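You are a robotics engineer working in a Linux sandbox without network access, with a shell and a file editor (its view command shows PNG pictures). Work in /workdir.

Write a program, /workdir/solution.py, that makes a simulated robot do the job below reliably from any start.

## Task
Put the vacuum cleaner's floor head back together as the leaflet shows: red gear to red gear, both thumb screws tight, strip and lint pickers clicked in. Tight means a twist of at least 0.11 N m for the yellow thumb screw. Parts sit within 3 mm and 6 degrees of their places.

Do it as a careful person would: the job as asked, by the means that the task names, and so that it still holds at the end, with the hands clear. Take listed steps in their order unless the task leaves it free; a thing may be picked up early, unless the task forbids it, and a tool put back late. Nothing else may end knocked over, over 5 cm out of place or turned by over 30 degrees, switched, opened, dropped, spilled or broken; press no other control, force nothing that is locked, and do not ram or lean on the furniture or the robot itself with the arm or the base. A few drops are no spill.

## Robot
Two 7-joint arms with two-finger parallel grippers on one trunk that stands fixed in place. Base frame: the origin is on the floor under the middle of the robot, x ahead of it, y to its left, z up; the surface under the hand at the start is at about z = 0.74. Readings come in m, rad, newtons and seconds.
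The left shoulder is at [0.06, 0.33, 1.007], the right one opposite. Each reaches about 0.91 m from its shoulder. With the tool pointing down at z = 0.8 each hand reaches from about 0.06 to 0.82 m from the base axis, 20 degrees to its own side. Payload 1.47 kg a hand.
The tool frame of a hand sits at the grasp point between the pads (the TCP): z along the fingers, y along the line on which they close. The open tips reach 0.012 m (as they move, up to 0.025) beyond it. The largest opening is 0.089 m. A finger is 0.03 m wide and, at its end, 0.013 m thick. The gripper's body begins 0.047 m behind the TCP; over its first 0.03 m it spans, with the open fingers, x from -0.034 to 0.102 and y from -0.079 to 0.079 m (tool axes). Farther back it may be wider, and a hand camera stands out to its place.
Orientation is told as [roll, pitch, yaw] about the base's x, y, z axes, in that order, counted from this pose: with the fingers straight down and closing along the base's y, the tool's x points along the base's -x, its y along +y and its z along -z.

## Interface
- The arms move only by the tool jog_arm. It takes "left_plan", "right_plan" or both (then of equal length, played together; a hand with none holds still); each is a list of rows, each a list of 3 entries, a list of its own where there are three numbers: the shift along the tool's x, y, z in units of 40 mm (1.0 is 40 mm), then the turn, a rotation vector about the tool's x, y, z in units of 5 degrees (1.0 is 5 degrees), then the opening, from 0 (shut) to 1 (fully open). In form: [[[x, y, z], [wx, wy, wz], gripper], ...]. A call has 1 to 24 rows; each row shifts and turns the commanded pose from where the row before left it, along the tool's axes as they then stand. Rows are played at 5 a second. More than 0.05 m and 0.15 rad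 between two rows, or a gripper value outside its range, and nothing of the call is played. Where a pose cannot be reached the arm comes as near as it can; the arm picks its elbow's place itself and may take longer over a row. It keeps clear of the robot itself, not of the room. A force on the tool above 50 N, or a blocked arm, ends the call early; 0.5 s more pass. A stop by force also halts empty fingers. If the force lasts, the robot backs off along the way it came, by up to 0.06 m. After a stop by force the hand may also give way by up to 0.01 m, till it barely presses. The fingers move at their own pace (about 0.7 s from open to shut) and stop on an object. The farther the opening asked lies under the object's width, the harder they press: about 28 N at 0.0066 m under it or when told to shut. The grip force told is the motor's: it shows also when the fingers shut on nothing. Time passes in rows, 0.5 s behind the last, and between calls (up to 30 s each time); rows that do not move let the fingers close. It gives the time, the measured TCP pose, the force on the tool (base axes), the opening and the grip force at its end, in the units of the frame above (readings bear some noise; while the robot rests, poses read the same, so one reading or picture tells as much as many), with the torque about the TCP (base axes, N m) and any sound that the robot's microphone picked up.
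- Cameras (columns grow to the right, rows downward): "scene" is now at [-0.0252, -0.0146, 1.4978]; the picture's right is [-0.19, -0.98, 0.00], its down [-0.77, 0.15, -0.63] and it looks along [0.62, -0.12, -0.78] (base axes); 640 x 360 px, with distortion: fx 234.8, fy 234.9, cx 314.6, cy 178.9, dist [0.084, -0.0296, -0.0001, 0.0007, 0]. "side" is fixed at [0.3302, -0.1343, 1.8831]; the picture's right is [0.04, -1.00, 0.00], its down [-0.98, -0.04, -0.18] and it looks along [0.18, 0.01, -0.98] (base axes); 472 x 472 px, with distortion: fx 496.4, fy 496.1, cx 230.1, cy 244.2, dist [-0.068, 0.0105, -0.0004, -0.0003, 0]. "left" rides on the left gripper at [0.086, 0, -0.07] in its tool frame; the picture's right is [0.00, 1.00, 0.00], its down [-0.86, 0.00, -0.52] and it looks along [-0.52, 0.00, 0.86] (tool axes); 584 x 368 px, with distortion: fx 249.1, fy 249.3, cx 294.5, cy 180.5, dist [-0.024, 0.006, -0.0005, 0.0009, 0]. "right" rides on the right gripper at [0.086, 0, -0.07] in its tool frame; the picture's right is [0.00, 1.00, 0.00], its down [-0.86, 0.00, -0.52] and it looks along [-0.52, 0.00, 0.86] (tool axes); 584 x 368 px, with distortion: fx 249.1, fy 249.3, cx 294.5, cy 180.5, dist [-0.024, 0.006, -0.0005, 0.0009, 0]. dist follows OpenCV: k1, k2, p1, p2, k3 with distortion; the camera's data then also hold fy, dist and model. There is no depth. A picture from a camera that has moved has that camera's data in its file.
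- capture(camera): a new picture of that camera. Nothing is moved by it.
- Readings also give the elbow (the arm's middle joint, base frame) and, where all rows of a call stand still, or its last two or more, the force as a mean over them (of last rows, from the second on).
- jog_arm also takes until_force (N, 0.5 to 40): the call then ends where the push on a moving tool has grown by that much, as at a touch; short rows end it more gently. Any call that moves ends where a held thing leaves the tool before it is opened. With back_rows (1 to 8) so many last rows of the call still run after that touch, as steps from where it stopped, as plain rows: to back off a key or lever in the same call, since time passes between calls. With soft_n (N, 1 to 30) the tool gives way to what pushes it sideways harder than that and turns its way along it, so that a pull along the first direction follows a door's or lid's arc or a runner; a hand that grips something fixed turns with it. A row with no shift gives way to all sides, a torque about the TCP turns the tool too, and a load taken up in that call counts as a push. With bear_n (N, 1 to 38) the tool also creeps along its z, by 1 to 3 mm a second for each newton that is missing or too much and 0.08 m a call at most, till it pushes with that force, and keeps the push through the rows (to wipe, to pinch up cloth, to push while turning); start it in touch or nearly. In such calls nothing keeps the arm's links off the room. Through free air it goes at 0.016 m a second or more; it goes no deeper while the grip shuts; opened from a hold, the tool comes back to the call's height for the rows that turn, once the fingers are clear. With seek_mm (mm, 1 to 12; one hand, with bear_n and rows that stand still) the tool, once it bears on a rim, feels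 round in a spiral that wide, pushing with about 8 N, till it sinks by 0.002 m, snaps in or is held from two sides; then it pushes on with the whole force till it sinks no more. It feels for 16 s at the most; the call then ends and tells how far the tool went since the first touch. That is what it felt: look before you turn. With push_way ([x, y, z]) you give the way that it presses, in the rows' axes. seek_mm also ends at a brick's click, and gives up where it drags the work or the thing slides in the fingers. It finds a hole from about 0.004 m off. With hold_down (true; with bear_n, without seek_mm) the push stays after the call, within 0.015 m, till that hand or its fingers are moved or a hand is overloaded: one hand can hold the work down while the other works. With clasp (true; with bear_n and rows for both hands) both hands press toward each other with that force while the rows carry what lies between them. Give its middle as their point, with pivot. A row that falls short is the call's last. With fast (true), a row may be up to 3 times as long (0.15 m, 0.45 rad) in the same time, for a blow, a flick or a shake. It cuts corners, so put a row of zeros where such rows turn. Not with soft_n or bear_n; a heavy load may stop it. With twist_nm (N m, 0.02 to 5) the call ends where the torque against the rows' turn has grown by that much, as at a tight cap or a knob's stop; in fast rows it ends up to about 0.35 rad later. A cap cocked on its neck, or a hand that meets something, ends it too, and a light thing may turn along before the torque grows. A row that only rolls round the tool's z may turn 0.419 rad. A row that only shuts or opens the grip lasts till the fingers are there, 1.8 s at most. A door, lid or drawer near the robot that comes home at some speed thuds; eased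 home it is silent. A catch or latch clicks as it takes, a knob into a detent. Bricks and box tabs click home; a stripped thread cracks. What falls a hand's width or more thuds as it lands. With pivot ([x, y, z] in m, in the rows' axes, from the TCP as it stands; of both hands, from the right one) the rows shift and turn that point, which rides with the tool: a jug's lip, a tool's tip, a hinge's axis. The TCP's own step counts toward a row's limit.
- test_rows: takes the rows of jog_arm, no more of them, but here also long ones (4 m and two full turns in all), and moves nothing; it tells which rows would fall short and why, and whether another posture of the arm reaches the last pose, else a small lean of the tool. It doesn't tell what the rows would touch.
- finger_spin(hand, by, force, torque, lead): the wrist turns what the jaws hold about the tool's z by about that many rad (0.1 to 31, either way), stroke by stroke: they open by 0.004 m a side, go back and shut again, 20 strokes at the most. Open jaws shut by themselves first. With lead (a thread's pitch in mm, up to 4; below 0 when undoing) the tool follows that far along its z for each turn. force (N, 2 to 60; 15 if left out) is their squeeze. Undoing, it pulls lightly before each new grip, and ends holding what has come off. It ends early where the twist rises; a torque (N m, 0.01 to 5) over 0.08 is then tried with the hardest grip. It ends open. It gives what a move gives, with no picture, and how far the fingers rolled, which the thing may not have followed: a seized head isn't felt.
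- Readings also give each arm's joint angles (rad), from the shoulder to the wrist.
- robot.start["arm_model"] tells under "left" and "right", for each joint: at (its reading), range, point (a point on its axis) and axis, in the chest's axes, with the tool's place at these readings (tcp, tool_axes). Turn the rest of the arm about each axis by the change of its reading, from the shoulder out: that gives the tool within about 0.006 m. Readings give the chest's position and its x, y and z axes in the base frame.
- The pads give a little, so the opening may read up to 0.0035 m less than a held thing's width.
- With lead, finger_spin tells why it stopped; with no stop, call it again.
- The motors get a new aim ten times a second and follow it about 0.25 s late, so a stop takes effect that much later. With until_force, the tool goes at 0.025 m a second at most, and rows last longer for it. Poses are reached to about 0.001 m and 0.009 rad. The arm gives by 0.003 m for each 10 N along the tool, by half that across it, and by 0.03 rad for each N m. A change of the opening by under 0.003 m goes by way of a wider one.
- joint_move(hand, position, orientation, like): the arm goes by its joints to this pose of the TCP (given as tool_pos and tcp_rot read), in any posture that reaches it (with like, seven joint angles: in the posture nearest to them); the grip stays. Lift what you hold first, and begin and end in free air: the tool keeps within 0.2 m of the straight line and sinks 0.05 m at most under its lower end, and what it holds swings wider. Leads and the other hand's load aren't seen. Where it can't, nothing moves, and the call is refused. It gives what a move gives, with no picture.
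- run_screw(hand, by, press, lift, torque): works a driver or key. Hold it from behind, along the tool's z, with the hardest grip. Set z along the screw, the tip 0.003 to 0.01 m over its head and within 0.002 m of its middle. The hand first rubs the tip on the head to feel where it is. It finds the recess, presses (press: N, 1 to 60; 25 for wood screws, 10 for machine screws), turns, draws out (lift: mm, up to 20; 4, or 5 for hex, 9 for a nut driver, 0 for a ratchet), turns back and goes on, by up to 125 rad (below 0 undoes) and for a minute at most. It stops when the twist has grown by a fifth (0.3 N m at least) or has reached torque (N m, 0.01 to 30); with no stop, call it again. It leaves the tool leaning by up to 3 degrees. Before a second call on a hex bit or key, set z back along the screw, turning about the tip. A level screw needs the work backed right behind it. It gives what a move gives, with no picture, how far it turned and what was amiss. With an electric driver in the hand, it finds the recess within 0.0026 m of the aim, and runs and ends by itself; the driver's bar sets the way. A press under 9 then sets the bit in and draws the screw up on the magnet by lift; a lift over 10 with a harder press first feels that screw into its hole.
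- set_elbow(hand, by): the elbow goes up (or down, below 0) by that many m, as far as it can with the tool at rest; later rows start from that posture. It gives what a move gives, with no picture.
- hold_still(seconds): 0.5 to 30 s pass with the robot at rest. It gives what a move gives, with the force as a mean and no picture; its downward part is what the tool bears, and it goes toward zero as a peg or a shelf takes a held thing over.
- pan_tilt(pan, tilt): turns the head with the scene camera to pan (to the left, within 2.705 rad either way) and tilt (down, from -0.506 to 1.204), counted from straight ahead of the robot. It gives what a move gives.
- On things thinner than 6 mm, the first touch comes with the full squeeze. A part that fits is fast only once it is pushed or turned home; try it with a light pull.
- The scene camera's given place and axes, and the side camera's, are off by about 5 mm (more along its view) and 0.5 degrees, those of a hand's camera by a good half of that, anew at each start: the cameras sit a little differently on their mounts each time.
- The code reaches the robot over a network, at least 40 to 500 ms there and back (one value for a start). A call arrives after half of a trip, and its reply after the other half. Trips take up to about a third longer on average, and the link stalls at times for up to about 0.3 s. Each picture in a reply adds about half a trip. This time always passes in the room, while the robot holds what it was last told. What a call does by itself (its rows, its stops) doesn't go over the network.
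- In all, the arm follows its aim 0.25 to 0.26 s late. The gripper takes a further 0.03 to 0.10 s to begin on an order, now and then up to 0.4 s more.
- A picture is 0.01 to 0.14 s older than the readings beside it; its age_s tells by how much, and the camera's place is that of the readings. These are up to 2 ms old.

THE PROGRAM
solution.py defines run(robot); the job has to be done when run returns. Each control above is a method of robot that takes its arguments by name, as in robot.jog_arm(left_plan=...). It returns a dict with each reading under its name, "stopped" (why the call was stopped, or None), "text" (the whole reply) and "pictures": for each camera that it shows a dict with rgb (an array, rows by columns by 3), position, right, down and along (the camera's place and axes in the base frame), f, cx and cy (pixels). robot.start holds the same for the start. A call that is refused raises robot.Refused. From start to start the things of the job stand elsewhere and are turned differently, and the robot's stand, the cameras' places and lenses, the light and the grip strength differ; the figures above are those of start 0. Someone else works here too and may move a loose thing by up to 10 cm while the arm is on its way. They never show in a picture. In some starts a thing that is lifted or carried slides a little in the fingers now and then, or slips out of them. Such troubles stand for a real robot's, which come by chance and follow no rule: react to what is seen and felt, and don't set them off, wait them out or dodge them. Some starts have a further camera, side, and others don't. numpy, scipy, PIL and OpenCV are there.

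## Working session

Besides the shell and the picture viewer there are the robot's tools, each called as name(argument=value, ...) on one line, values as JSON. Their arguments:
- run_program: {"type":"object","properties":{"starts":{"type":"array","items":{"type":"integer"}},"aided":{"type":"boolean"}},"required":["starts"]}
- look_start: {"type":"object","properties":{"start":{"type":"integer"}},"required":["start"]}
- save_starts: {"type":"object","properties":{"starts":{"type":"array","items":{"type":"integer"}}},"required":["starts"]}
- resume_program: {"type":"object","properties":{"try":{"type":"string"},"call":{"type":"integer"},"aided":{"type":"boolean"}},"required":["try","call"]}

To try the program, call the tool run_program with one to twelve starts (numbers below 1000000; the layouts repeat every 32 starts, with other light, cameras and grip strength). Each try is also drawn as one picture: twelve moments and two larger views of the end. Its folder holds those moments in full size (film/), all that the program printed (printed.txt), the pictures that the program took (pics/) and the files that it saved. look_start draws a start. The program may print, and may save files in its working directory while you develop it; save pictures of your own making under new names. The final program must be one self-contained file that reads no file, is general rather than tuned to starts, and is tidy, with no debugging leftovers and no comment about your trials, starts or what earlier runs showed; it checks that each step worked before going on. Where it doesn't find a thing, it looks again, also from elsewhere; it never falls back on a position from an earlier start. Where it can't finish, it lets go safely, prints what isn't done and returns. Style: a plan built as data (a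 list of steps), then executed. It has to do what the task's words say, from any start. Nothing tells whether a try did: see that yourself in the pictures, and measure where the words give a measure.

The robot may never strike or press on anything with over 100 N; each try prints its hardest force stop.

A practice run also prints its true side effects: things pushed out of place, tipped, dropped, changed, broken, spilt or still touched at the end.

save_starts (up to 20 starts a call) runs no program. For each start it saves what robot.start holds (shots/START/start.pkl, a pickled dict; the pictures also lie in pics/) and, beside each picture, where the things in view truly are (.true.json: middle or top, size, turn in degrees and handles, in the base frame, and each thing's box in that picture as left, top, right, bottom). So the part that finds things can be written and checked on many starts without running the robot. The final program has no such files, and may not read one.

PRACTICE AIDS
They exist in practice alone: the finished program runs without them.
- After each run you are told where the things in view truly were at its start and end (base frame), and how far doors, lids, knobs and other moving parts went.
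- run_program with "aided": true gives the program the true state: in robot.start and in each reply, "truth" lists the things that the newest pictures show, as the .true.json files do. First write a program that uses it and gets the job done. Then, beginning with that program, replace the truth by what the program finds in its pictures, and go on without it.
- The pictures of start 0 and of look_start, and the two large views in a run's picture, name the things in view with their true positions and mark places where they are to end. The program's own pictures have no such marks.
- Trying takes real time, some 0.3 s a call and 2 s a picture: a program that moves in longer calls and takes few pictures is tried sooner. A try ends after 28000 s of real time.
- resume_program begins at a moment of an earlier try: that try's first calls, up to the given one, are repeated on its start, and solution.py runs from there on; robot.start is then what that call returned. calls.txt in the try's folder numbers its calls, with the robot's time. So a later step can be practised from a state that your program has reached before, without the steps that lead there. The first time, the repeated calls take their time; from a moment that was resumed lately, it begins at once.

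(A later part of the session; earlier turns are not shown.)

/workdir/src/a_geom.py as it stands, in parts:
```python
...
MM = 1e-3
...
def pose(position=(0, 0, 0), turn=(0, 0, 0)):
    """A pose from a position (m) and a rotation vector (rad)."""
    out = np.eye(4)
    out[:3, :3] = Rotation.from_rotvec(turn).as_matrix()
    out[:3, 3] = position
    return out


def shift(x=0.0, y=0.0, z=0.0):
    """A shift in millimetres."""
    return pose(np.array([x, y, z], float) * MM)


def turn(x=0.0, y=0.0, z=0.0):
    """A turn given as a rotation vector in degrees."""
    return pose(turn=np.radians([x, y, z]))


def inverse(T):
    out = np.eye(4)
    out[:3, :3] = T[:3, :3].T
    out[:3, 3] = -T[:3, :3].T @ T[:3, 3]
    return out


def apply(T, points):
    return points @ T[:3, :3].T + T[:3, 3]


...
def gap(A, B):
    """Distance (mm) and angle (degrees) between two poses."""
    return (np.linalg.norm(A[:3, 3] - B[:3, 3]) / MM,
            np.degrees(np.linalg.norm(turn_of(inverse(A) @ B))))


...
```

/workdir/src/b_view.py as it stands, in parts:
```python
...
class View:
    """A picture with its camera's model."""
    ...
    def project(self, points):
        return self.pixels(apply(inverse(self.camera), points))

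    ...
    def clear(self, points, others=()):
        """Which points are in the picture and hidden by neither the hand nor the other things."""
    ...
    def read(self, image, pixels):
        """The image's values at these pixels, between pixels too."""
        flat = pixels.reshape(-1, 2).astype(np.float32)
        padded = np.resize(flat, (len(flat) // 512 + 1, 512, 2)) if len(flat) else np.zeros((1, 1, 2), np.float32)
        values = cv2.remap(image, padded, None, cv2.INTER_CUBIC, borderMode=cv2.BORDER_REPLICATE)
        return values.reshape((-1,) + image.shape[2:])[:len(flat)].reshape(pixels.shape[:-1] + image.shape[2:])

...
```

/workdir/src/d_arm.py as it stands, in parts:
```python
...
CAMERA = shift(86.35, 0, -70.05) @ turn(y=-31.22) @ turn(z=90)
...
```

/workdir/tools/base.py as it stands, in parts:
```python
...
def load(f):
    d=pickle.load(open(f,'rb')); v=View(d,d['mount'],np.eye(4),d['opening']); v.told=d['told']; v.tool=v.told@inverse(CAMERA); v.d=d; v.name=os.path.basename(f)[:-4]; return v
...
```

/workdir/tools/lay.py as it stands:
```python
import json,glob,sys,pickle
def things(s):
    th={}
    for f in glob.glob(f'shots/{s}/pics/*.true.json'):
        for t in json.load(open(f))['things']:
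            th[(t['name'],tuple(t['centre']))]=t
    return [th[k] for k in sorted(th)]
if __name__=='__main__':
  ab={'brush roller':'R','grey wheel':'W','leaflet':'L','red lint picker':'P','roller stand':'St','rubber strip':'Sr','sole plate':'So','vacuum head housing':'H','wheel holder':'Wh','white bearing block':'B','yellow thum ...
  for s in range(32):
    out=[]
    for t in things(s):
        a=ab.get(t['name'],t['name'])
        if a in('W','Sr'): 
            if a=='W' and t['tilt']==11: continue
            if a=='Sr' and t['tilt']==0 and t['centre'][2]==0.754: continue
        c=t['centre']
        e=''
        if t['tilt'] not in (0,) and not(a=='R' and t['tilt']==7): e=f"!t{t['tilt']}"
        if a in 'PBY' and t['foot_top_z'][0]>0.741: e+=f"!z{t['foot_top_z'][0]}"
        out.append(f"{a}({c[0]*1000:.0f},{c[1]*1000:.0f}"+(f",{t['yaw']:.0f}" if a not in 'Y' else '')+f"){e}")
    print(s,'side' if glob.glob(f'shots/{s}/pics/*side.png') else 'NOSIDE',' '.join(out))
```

View /workdir/view/a.png

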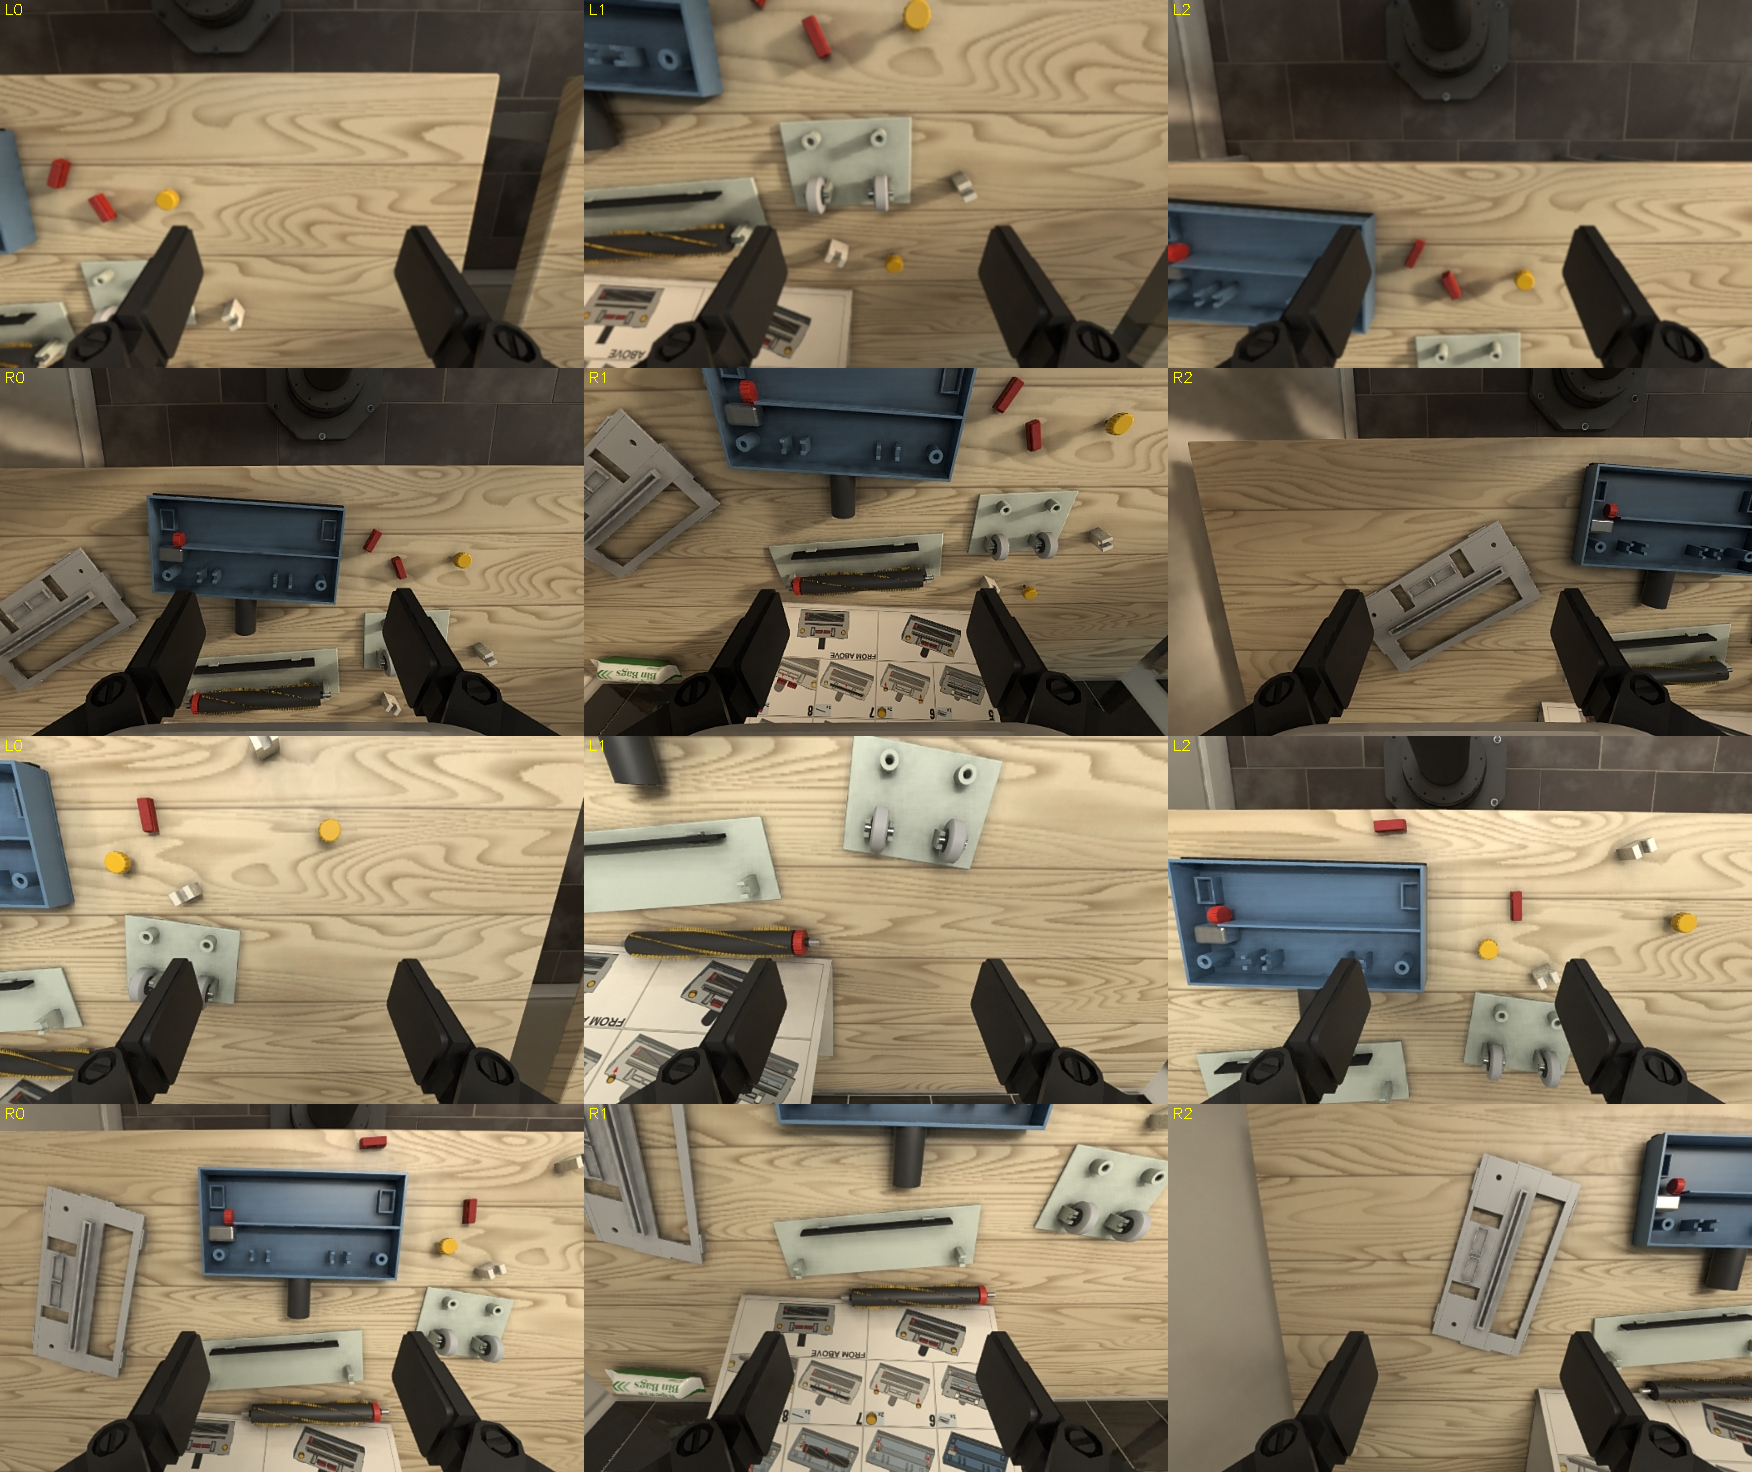

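```bash
cd /workdir && cat >> tools/base.py <<'E'
import lay as _lay
NAMES={'brush roller':'roller','grey wheel':'wheel','leaflet':'leaflet','red lint picker':'picker','roller stand':'stand','rubber strip':'strip','sole plate':'plate','vacuum head housing':'housing','wheel holder':'holder','white bearing block':'block','yellow thumb screw':'screw'}
def truth_poses(ths):
    out={}
    for t in ths:
        n=NAMES.get(t['name']); c=t['centre']
        if n is None: continue
        z={'roller':c[2],'wheel':c[2]}.get(n,t['foot_top_z'][0])
        T=pose((c[0],c[1],z))@turn(z=t['yaw'])
        if n=='housing': T=T@shift(y=-28.5)
        if n=='leaflet': T=T@shift(y=-96.5)
        if not any(gap(T,o)[0]<3 for o in out.get(n,[])): out.setdefault(n,[]).append(T)
    return out
def survey_views(s,run='013'):
    V=[load(f) for f in sorted(glob.glob(f'/workdir/runs/{run}_start{s}/[RL]?.pkl'))]
    return V,truth_poses(_lay.things(s%32)+[t for v in V for t in (v.d['truth'] or [])])
def start_views(s):
    d=pickle.load(open(f'/workdir/shots/{s}/start.pkl','rb')); V=[]
    for h in('right','left'):
        v=View(d['pictures'][h],None,np.eye(4),89); v.tool=v.told@inverse(CAMERA); v.name=h[0].upper()+'s'; v.d={'side':h}; V.append(v)
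    return V,truth_poses(_lay.things(s))
E
cat > tools/t.py <<'E'
exec(open('/workdir/tools/base.py').read())
import matplotlib; matplotlib.use('Agg'); import matplotlib.pyplot as plt
P={'housing':[(0,-36,4.5),(60,-30,4.5),(0,25,4.5),(-80,20,4.5),(0,-1,34)],'plate':[(120,-30,10),(-120,-30,10),(90,40,10),(-90,50,10),(0,14,10)],'stand':[(0,-8,5),(125,-20,5),(-125,-20,5)],'holder':[(0,0,5),(0,-40,5),(0,35,5)],
'block':[(0,8.3,29.6),(0,-8.3,29.6),(0,0,15)],'screw':[(0,0,24)],'picker':[(0,0,12)],'wheel':[(0,0,14)],'strip':[(0,0,12)],'roller':[(0,0,0),(50,0,0),(-50,0,0)],'leaflet':[(-190,8,11),(190,8,11),(30,10,14)]}
data={k:[] for k in P}; data['wood']=[]; refs=[]
rng=np.random.default_rng(0)
for V,T in [survey_views(s) for s in range(12)]+[start_views(s) for s in range(32)]:
  for v in V:
    g=np.c_[rng.uniform(.45,.8,2000),rng.uniform(-.65,.3,2000),np.full(2000,.74)]; g=g[v.clear(g)]
    w=v.read(v.tones,v.project(g)); ref=np.median(w,0)
    for _ in range(4): ref=np.median(w[np.abs(w-ref)[:,1]<0.12],0) 
    refs.append(ref)
    oth=[(globals()[k.upper()],t) for k in T if k!='leaflet' for t in T[k]]
    g=g[:150]; g=g[v.clear(g,oth)]; g=g[g[:,0]<T['roller'][0][0,3]]
    data['wood']+=list(v.read(v.tones,v.project(g))-ref)
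    for k in P:
        for t in T.get(k,[]):
            p=apply(t,np.array(P[k])*MM); p=p[v.clear(p,[o for o in oth if o[1] is not t])]
            data[k]+=list(v.read(v.tones,v.project(p))-ref)
refs=np.array(refs); print(np.percentile(refs,[0,5,50,95,100],axis=0).round(2))
fig,ax=plt.subplots(2,2,figsize=(18,12))
for k in ['wood']+list(P):
    d=np.array(data[k]); print(k,len(d),np.percentile(d,[3,50,97],axis=0).T.round(2).tolist())
    c={'wood':'tan','housing':'b','plate':'gray','stand':'lime','holder':'g','block':'c','screw':'gold','picker':'r','wheel':'m','strip':'k','roller':'brown','leaflet':'orange'}[k]
    for a in ax[:,0]: a.plot(d[:,1],d[:,2],'.',ms=3,color=c,label=k)
    for a in ax[:,1]: a.plot(d[:,1],d[:,0],'.',ms=3,color=c)
ax[1,0].axis([-.6,.3,-.1,.1]); ax[1,1].axis([-.6,.3,-1,.7]); ax[0,0].legend(); plt.tight_layout(); plt.savefig('view/a.png',dpi=85)
E
python3 tools/t.py
```

```text
Traceback (most recent call last):
  File "/workdir/tools/t.py", line 2, in <module>
    import matplotlib; matplotlib.use('Agg'); import matplotlib.pyplot as plt
    ^^^^^^^^^^^^^^^^^
ModuleNotFoundError: No module named 'matplotlib'
```

View /workdir/view/a.png

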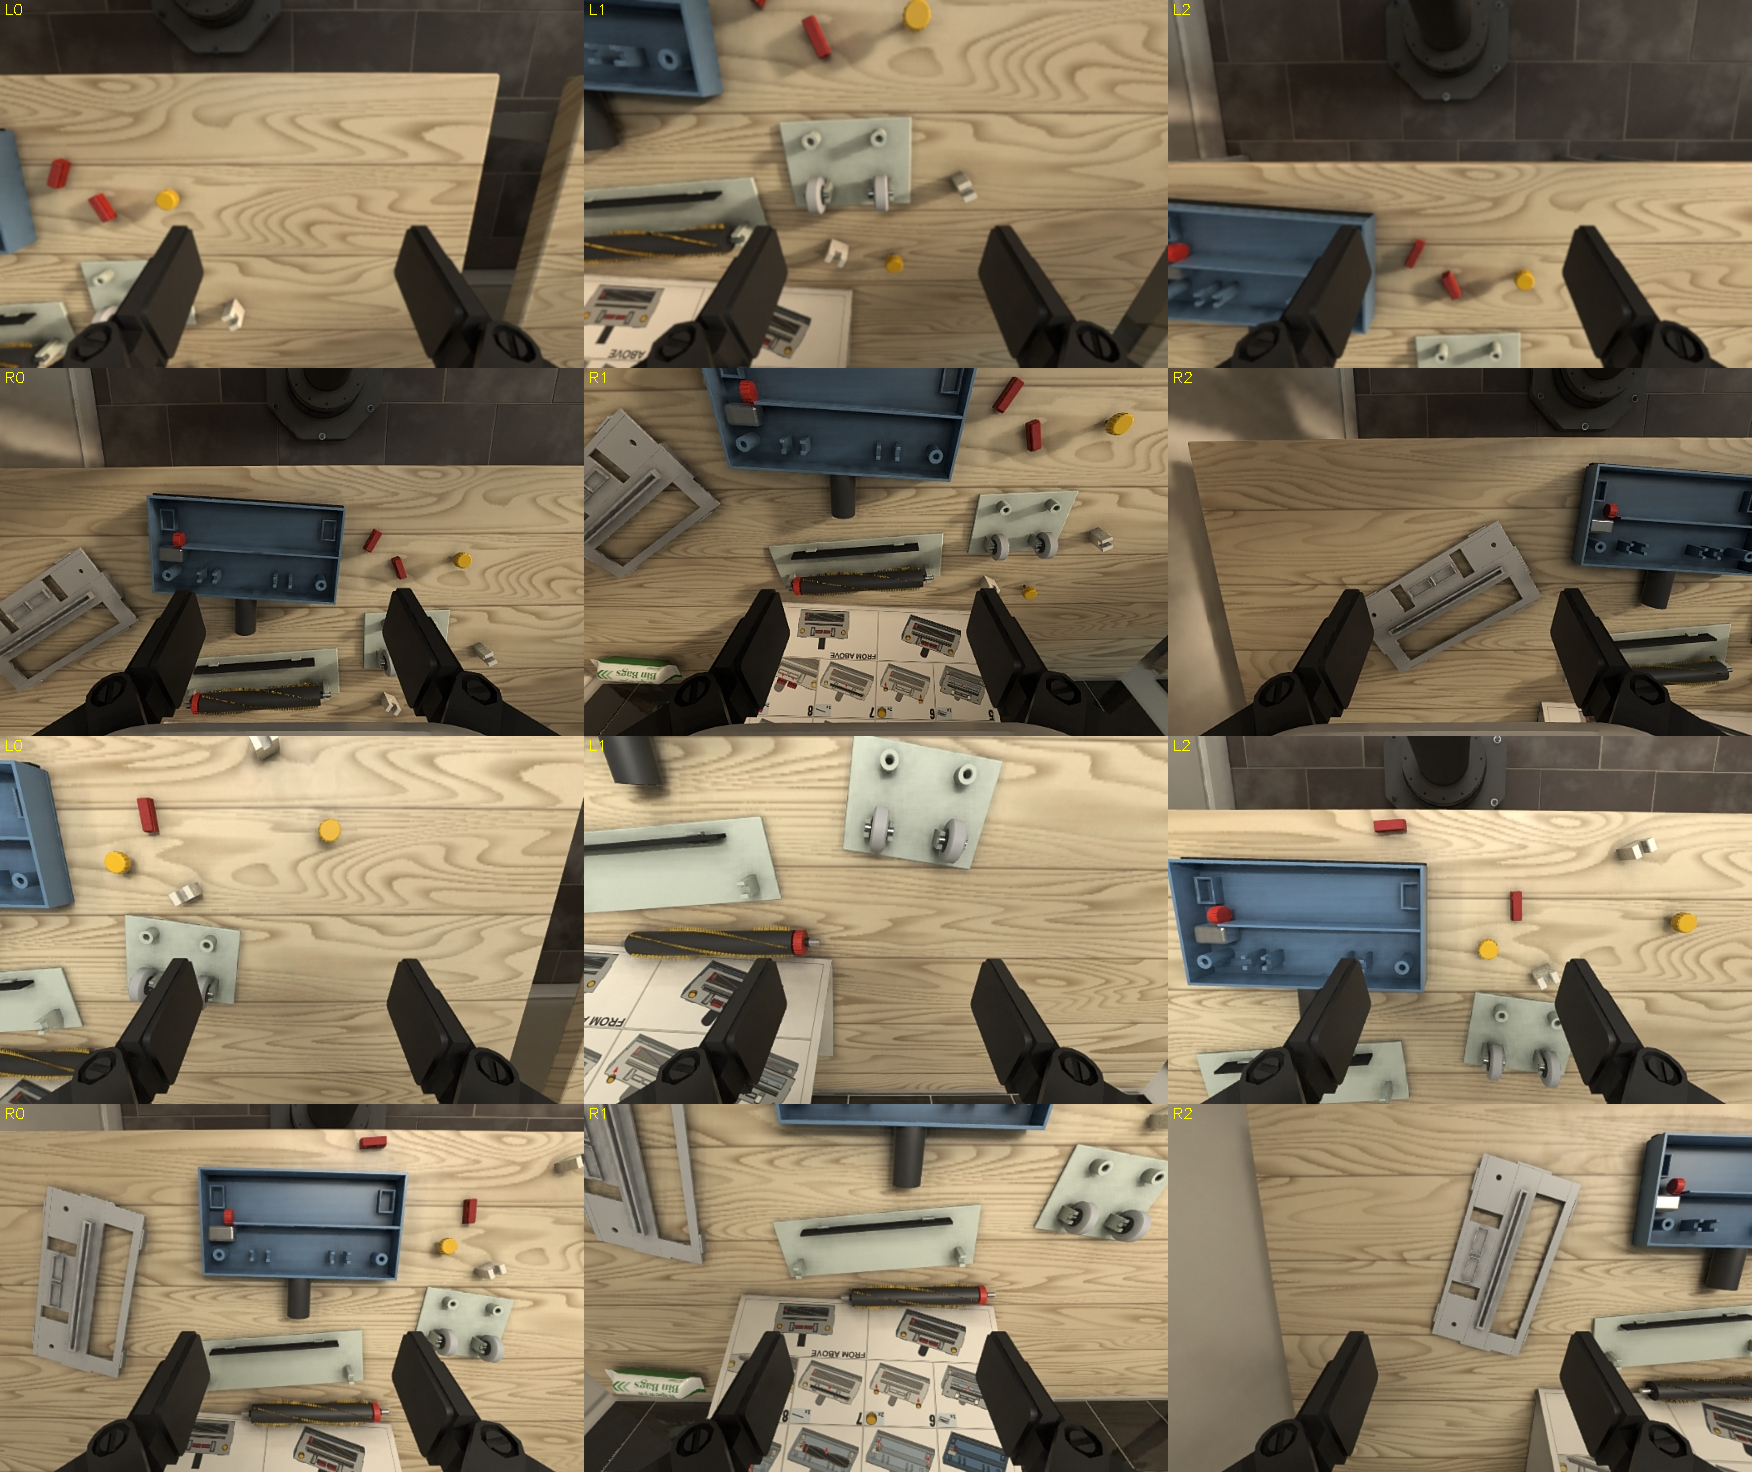

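```bash
cd /workdir && ls && cat mk.sh && wc -l src/* exp/* tools/*
```

```text
exp
mk.sh
pics
runs
shots
solution.py
src
start0
tools
view
#!/bin/bash
cd /workdir; cat src/[a-e]_*.py exp/dev.py exp/x.py exp/$1.py > solution.py; python3 -c "exec(open('solution.py').read())"; date
  198 src/a_geom.py
  118 src/b_view.py
   66 src/c_parts.py
  202 src/d_arm.py
   98 src/e_fit.py
   24 exp/dev.py
   12 exp/e1.py
   42 exp/e2.py
   28 exp/e3.py
   23 exp/e4.py
   26 exp/e5.py
   41 exp/e6.py
   37 exp/e7.py
   48 exp/e8.py
    7 exp/e9.py
   60 exp/lib.py
    6 exp/res30.txt
    2 exp/s30.txt
   35 exp/x.py
   41 tools/base.py
   57 tools/dimfit.py
   13 tools/fit7.py
   26 tools/fit_h.py
   11 tools/fit_h2.py
   21 tools/fit_h3.py
   60 tools/fit_p.py
   22 tools/lay.py
   15 tools/mont.py
   16 tools/off.py
   19 tools/ortho.py
   14 tools/pk.py
   27 tools/t.py
 1415 total
```

```bash
cd /workdir && cat src/a_geom.py src/b_view.py
```

```text
"""Puts the vacuum cleaner's floor head together, in the order of its leaflet."""
import itertools
from collections import namedtuple

import cv2
import numpy as np
from scipy.ndimage import grey_dilation
from scipy.spatial.transform import Rotation

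MM = 1e-3
UP = np.array([0.0, 0.0, 1.0])


# ------------------------------------------------------------------ poses (4 x 4 matrices)

def pose(position=(0, 0, 0), turn=(0, 0, 0)):
    """A pose from a position (m) and a rotation vector (rad)."""
    out = np.eye(4)
    out[:3, :3] = Rotation.from_rotvec(turn).as_matrix()
    out[:3, 3] = position
    return out


def shift(x=0.0, y=0.0, z=0.0):
    """A shift in millimetres."""
    return pose(np.array([x, y, z], float) * MM)


def turn(x=0.0, y=0.0, z=0.0):
    """A turn given as a rotation vector in degrees."""
    return pose(turn=np.radians([x, y, z]))


def inverse(T):
    out = np.eye(4)
    out[:3, :3] = T[:3, :3].T
    out[:3, 3] = -T[:3, :3].T @ T[:3, 3]
    return out


def apply(T, points):
    return points @ T[:3, :3].T + T[:3, 3]


def turn_of(T):
    return Rotation.from_matrix(T[:3, :3]).as_rotvec()


def yaw_of(T):
    return np.degrees(np.arctan2(T[1, 0], T[0, 0]))


def wrap(degrees, period=360.0):
    return (degrees + period / 2) % period - period / 2


def gap(A, B):
    """Distance (mm) and angle (degrees) between two poses."""
    return (np.linalg.norm(A[:3, 3] - B[:3, 3]) / MM,
            np.degrees(np.linalg.norm(turn_of(inverse(A) @ B))))


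# ------------------------------------------------------------------ shapes

Solid = namedtuple('Solid', 'low high axis edges filled')


def box(x, y, z, edges=True):
    """A box between the given bounds (mm); without edges it only hides and obstructs."""
    bounds = np.sort(np.array([x, y, z], float), axis=1) * MM
    return Solid(bounds[:, 0], bounds[:, 1], None, edges, True)


def rod(axis, centre, radius, span, edges=True, filled=True):
    """A cylinder along a frame axis; centre holds the other two coordinates (mm)."""
    bounds = [(c - radius, c + radius) for c in centre]
    bounds.insert(axis, span)
    return box(*bounds, edges)._replace(axis=axis, filled=filled)


def ring(axis, centre, radius, level):
    """The rim of a round hole."""
    return rod(axis, centre, radius, (level, level), filled=False)


def tray(x, y, z, wall):
    """Four walls round the opening |x| by |y|."""
    return [box((x[0] - wall, x[1] + wall), (y[0] - wall, y[0]), z),
            box((x[0] - wall, x[1] + wall), (y[1], y[1] + wall), z),
            box((x[0] - wall, x[0]), y, z), box((x[1], x[1] + wall), y, z)]


def fork(x, y, half, slot, z, seat):
    """An upright with a notch in its top."""
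    return [box(x, (y - half, y + half), (z[0], seat)),
            box(x, (y - half, y - slot), (seat, z[1])), box(x, (y + slot, y + half), (seat, z[1]))]


class Shape:
    """A union of boxes and cylinders with points sampled along its edges."""

    def __init__(self, solids, pitch=2.0):
        self.solids = solids
        self.pitch = pitch * MM
        self.middle = np.array([(s.low + s.high) / 2 for s in solids])
        self.half = np.array([(s.high - s.low) / 2 for s in solids])
        self.low = (self.middle - self.half).min(axis=0)
        self.high = (self.middle + self.half).max(axis=0)
        self.index, self.unit, self.tangent = self._sample_edges()

    def _spread(self, length):
        count = max(1, int(round(length / self.pitch)))
        return (np.arange(count) + 0.5) / count * 2 - 1

    def _sample_edges(self):
        rows = [np.zeros((0, 7))]
        for i, solid in enumerate(self.solids):
            if not solid.edges:
                continue
            for axis in range(3) if solid.axis is None else [solid.axis]:
                a, b = (axis + 1) % 3, (axis + 2) % 3
                for side_a, side_b in itertools.product((-1, 1), repeat=2):
                    if solid.axis is None:
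                        along = self._spread(2 * self.half[i, axis])
                        unit = np.zeros((len(along), 3))
                        unit[:, axis], unit[:, a], unit[:, b] = along, side_a, side_b
                        tangent, first, second = (np.eye(3)[[k] * len(along)] for k in (axis, a, b))
                    elif solid.filled or side_a > 0:
                        angle = (self._spread(np.pi * self.half[i, a]) + side_b) * np.pi / 2
                        first = np.zeros((len(angle), 3))
                        first[:, a], first[:, b] = np.cos(angle), np.sin(angle)
                        second = np.eye(3)[[axis] * len(angle)]
                        unit, tangent = first + side_a * second, np.cross(second, first)
                    else:
                        continue
                    points = self.middle[i] + unit * self.half[i]
                    q = [self.holds(points + 2e-5 * (m * first + n * second))
                         for m, n in ((1, 1), (1, -1), (-1, -1), (-1, 1))]
                    sharp = (np.sum(q, axis=0) % 2 == 1) | (not solid.filled)
                    rows.append(np.c_[np.full(len(unit), i), unit, tangent][sharp])
        rows = np.vstack(rows)
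        return rows[:, 0].astype(int), rows[:, 1:4], rows[:, 4:]

    def holds(self, points, margin=0.0):
        """Which of the points lie within the shape grown by the margin."""
        inside = np.zeros(len(points), bool)
        for solid, middle, half in zip(self.solids, self.middle, self.half):
            if solid.filled:
                unit = (points - middle) / (half + margin)
                within = (np.abs(unit) <= 1).all(axis=1)
                if solid.axis is not None:
                    within &= (np.delete(unit, solid.axis, axis=1) ** 2).sum(axis=1) <= 1
                inside |= within
        return inside

    def hides(self, points, eye, margin=-3e-5):
        """Which of the points the shape, grown by the margin, hides from the eye."""
        hidden = np.zeros(len(points), bool)
        for solid, middle, half in zip(self.solids, self.middle, self.half):
            if not solid.filled:
                continue
            start, way = (points - middle) / (half + margin), (eye - points) / (half + margin)
            way[np.abs(way) < 1e-12] = 1e-12
            t1, t2 = (-1 - start) / way, (1 - start) / way
            enter, leave = np.minimum(t1, t2).max(axis=1), np.maximum(t1, t2).min(axis=1)
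            if solid.axis is not None:
                s, w = np.delete(start, solid.axis, axis=1), np.delete(way, solid.axis, axis=1)
                a, b = (w * w).sum(axis=1), (s * w).sum(axis=1)
                root = np.sqrt(np.maximum(b * b - a * ((s * s).sum(axis=1) - 1), 0))
                enter, leave = np.maximum(enter, (-b - root) / a), np.minimum(leave, (-b + root) / a)
            hidden |= (leave > np.maximum(enter, 0)) & (enter < 1)
        return hidden

    def samples(self, eye):
        """Solid numbers, unit coordinates and tangents of edges and of outlines of cylinders."""
        index, unit, tangent = [self.index], [self.unit], [self.tangent]
        for i, solid in enumerate(self.solids):
            if solid.axis is None or not (solid.edges and solid.filled):
                continue
            axis = np.eye(3)[solid.axis]
            toward = (eye - self.middle[i]) * (1 - axis)
            ratio = self.half[i, solid.axis - 1] / max(np.linalg.norm(toward), 1e-9)
            if ratio < 0.9:
                toward /= np.linalg.norm(toward)
                along = self._spread(2 * self.half[i, solid.axis])[:, None] * axis
                for side in (-1, 1):
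                    unit.append(along + ratio * toward
                                + side * np.sqrt(1 - ratio ** 2) * np.cross(axis, toward))
                    index.append(np.full(len(along), i))
                    tangent.append(np.tile(axis, (len(along), 1)))
        return np.concatenate(index), np.vstack(unit), np.vstack(tangent)

    def edges(self, eye):
        """Points and tangents of the edges that show from the eye."""
        index, unit, tangent = self.samples(eye)
        points = self.middle[index] + unit * self.half[index]
        seen = ~self.hides(points, eye)
        return points[seen], tangent[seen]


# ------------------------------------------------------------------ the hand

FULL_OPENING = 89.0


def tip_reach(opening):
    """How far (mm) the finger tips stand beyond the TCP at this opening (mm)."""
    return float(np.sqrt(55.0 ** 2 - (opening / 2 - 9.0) ** 2) - 30.0)


def hand_shape(opening):
    """Fingers, their links and the gripper's body, in the tool frame."""
    tip, inner = tip_reach(opening), opening / 2
    solids = [box((-34, 34), (-45, 45), (-110, -47), False)]
    for side in (-1, 1):
        solids += [box((-16, 16), (side * inner, side * (inner + 13)), (tip - 40, tip), False),
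                   box((-18, 18), (side * inner, side * (inner + 36)), (-70, tip - 36), False)]
    return Shape(solids)


# ------------------------------------------------------------------ pictures

TONES = np.array([[0.25, 0.5, 0.25], [1, 0, -1], [-0.5, 1, -0.5]], np.float32)   # bright, warm, green


class View:
    """A picture with its camera's model."""

    def __init__(self, picture, mount=None, tool=None, opening=None):
        self.rgb = np.asarray(picture['rgb'])
        self.focal = np.array([picture['f'], picture.get('fy', picture['f'])], float)
        self.centre = np.array([picture['cx'], picture['cy']], float)
        self.dist = np.array(picture.get('dist', np.zeros(5)), float)
        self.told = np.eye(4)
        axes = np.array([picture['right'], picture['down'], picture['along']], float).T
        self.told[:3, :3] = Rotation.from_matrix(axes).as_matrix()
        self.told[:3, 3] = picture['position']
        self.mount = np.eye(4) if mount is None else mount
        self.tool = tool
        self.hand = None if tool is None else hand_shape(opening)
        light = cv2.GaussianBlur(self.rgb.astype(np.float32), (0, 0), 0.6) + 12.0
        self.levels, self.tones = light @ TONES.T, np.log(light) @ TONES.T

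    @property
    def camera(self):
        return self.told @ self.mount

    def pixels(self, points):
        """Pixels of points given in the camera's frame."""
        depth = np.maximum(points[..., 2], 1e-3)
        x, y = np.clip(points[..., 0] / depth, -2, 2), np.clip(points[..., 1] / depth, -2, 2)
        k1, k2, p1, p2, k3 = self.dist
        r = x * x + y * y
        bounded = np.minimum(r, 2.5)
        radial = 1 + bounded * (k1 + bounded * (k2 + bounded * k3))
        return np.stack([x * radial + 2 * p1 * x * y + p2 * (r + 2 * x * x),
                         y * radial + 2 * p2 * x * y + p1 * (r + 2 * y * y)], -1) * self.focal + self.centre

    def project(self, points):
        return self.pixels(apply(inverse(self.camera), points))

    def on_plane(self, pixels, height):
        """Where the rays through these pixels meet the level plane at this height."""
        matrix = np.array([[self.focal[0], 0, self.centre[0]], [0, self.focal[1], self.centre[1]], [0, 0, 1]])
        flat = cv2.undistortPoints(np.asarray(pixels, float).reshape(-1, 1, 2), matrix, self.dist)[:, 0]
        camera = self.camera
        rays = np.c_[flat, np.ones(len(flat))] @ camera[:3, :3].T
        return camera[:3, 3] + rays * ((height - camera[2, 3]) / np.minimum(rays[:, 2:], -1e-3))

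    def within(self, pixels, border=3):
        rows, columns = self.rgb.shape[:2]
        return ((pixels >= border) & (pixels < (columns - 1 - border, rows - 1 - border))).all(axis=-1)

    def clear(self, points, others=()):
        """Which points are in the picture and hidden by neither the hand nor the other things."""
        eye = self.camera[:3, 3]
        free = self.within(self.project(points))
        for shape, where in list(others) + ([(self.hand, self.tool)] if self.hand else []):
            back = inverse(where)
            free[free] = ~shape.hides(apply(back, points[free]), apply(back, eye), 0.8 * MM)
        return free

    def read(self, image, pixels):
        """The image's values at these pixels, between pixels too."""
        flat = pixels.reshape(-1, 2).astype(np.float32)
        padded = np.resize(flat, (len(flat) // 512 + 1, 512, 2)) if len(flat) else np.zeros((1, 1, 2), np.float32)
        values = cv2.remap(image, padded, None, cv2.INTER_CUBIC, borderMode=cv2.BORDER_REPLICATE)
        return values.reshape((-1,) + image.shape[2:])[:len(flat)].reshape(pixels.shape[:-1] + image.shape[2:])

    def edges(self, shape, where, others=()):
        """Visible edge points of a shape (in its own frame), their pixels and their normals."""
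        points, tangents = shape.edges(apply(inverse(where), self.camera[:3, 3]))
        free = self.clear(apply(where, points), others)
        points, tangents = points[free], tangents[free]
        pixels = self.project(apply(where, points))
        along = self.project(apply(where, points + 1e-4 * tangents)) - pixels
        along /= np.maximum(np.linalg.norm(along, axis=1, keepdims=True), 1e-9)
        return points, pixels, np.c_[-along[:, 1], along[:, 0]]

    def steps(self, pixels, normals, reach):
        """Offsets along the normals and the strength of each step in tone or hue that lies there."""
        offsets = np.arange(-np.ceil(reach) - 1.5, np.ceil(reach) + 1.6, 0.5)
        line = pixels[:, None] + offsets[:, None] * normals[:, None]
        along = np.c_[normals[:, 1], -normals[:, 0]][:, None]
        profile = sum(self.read(self.levels, line + k * along) for k in (-1, 0, 1)) / 3
        slope = np.linalg.norm((profile[:, 2:] - profile[:, :-2]) * (1.0, 1.5, 1.5), axis=2)
        before, middle, after = slope[:, :-2], slope[:, 1:-1], slope[:, 2:]
        bend = np.minimum(before - 2 * middle + after, -1e-9)
        return (offsets[2:-2] + np.clip(0.25 * (before - after) / bend, -0.25, 0.25),
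                middle * (middle >= before) * (middle > after) / profile[:, 2:-2, 0])

    def nearest_steps(self, pixels, normals, reach):
        """Offset and strength of the best step along each normal."""
        offsets, strength = self.steps(pixels, normals, reach)
        best = np.arange(len(pixels)), (np.sqrt(strength) * np.exp(-(offsets / reach) ** 2)).argmax(axis=1)
        return offsets[best], strength[best]
```

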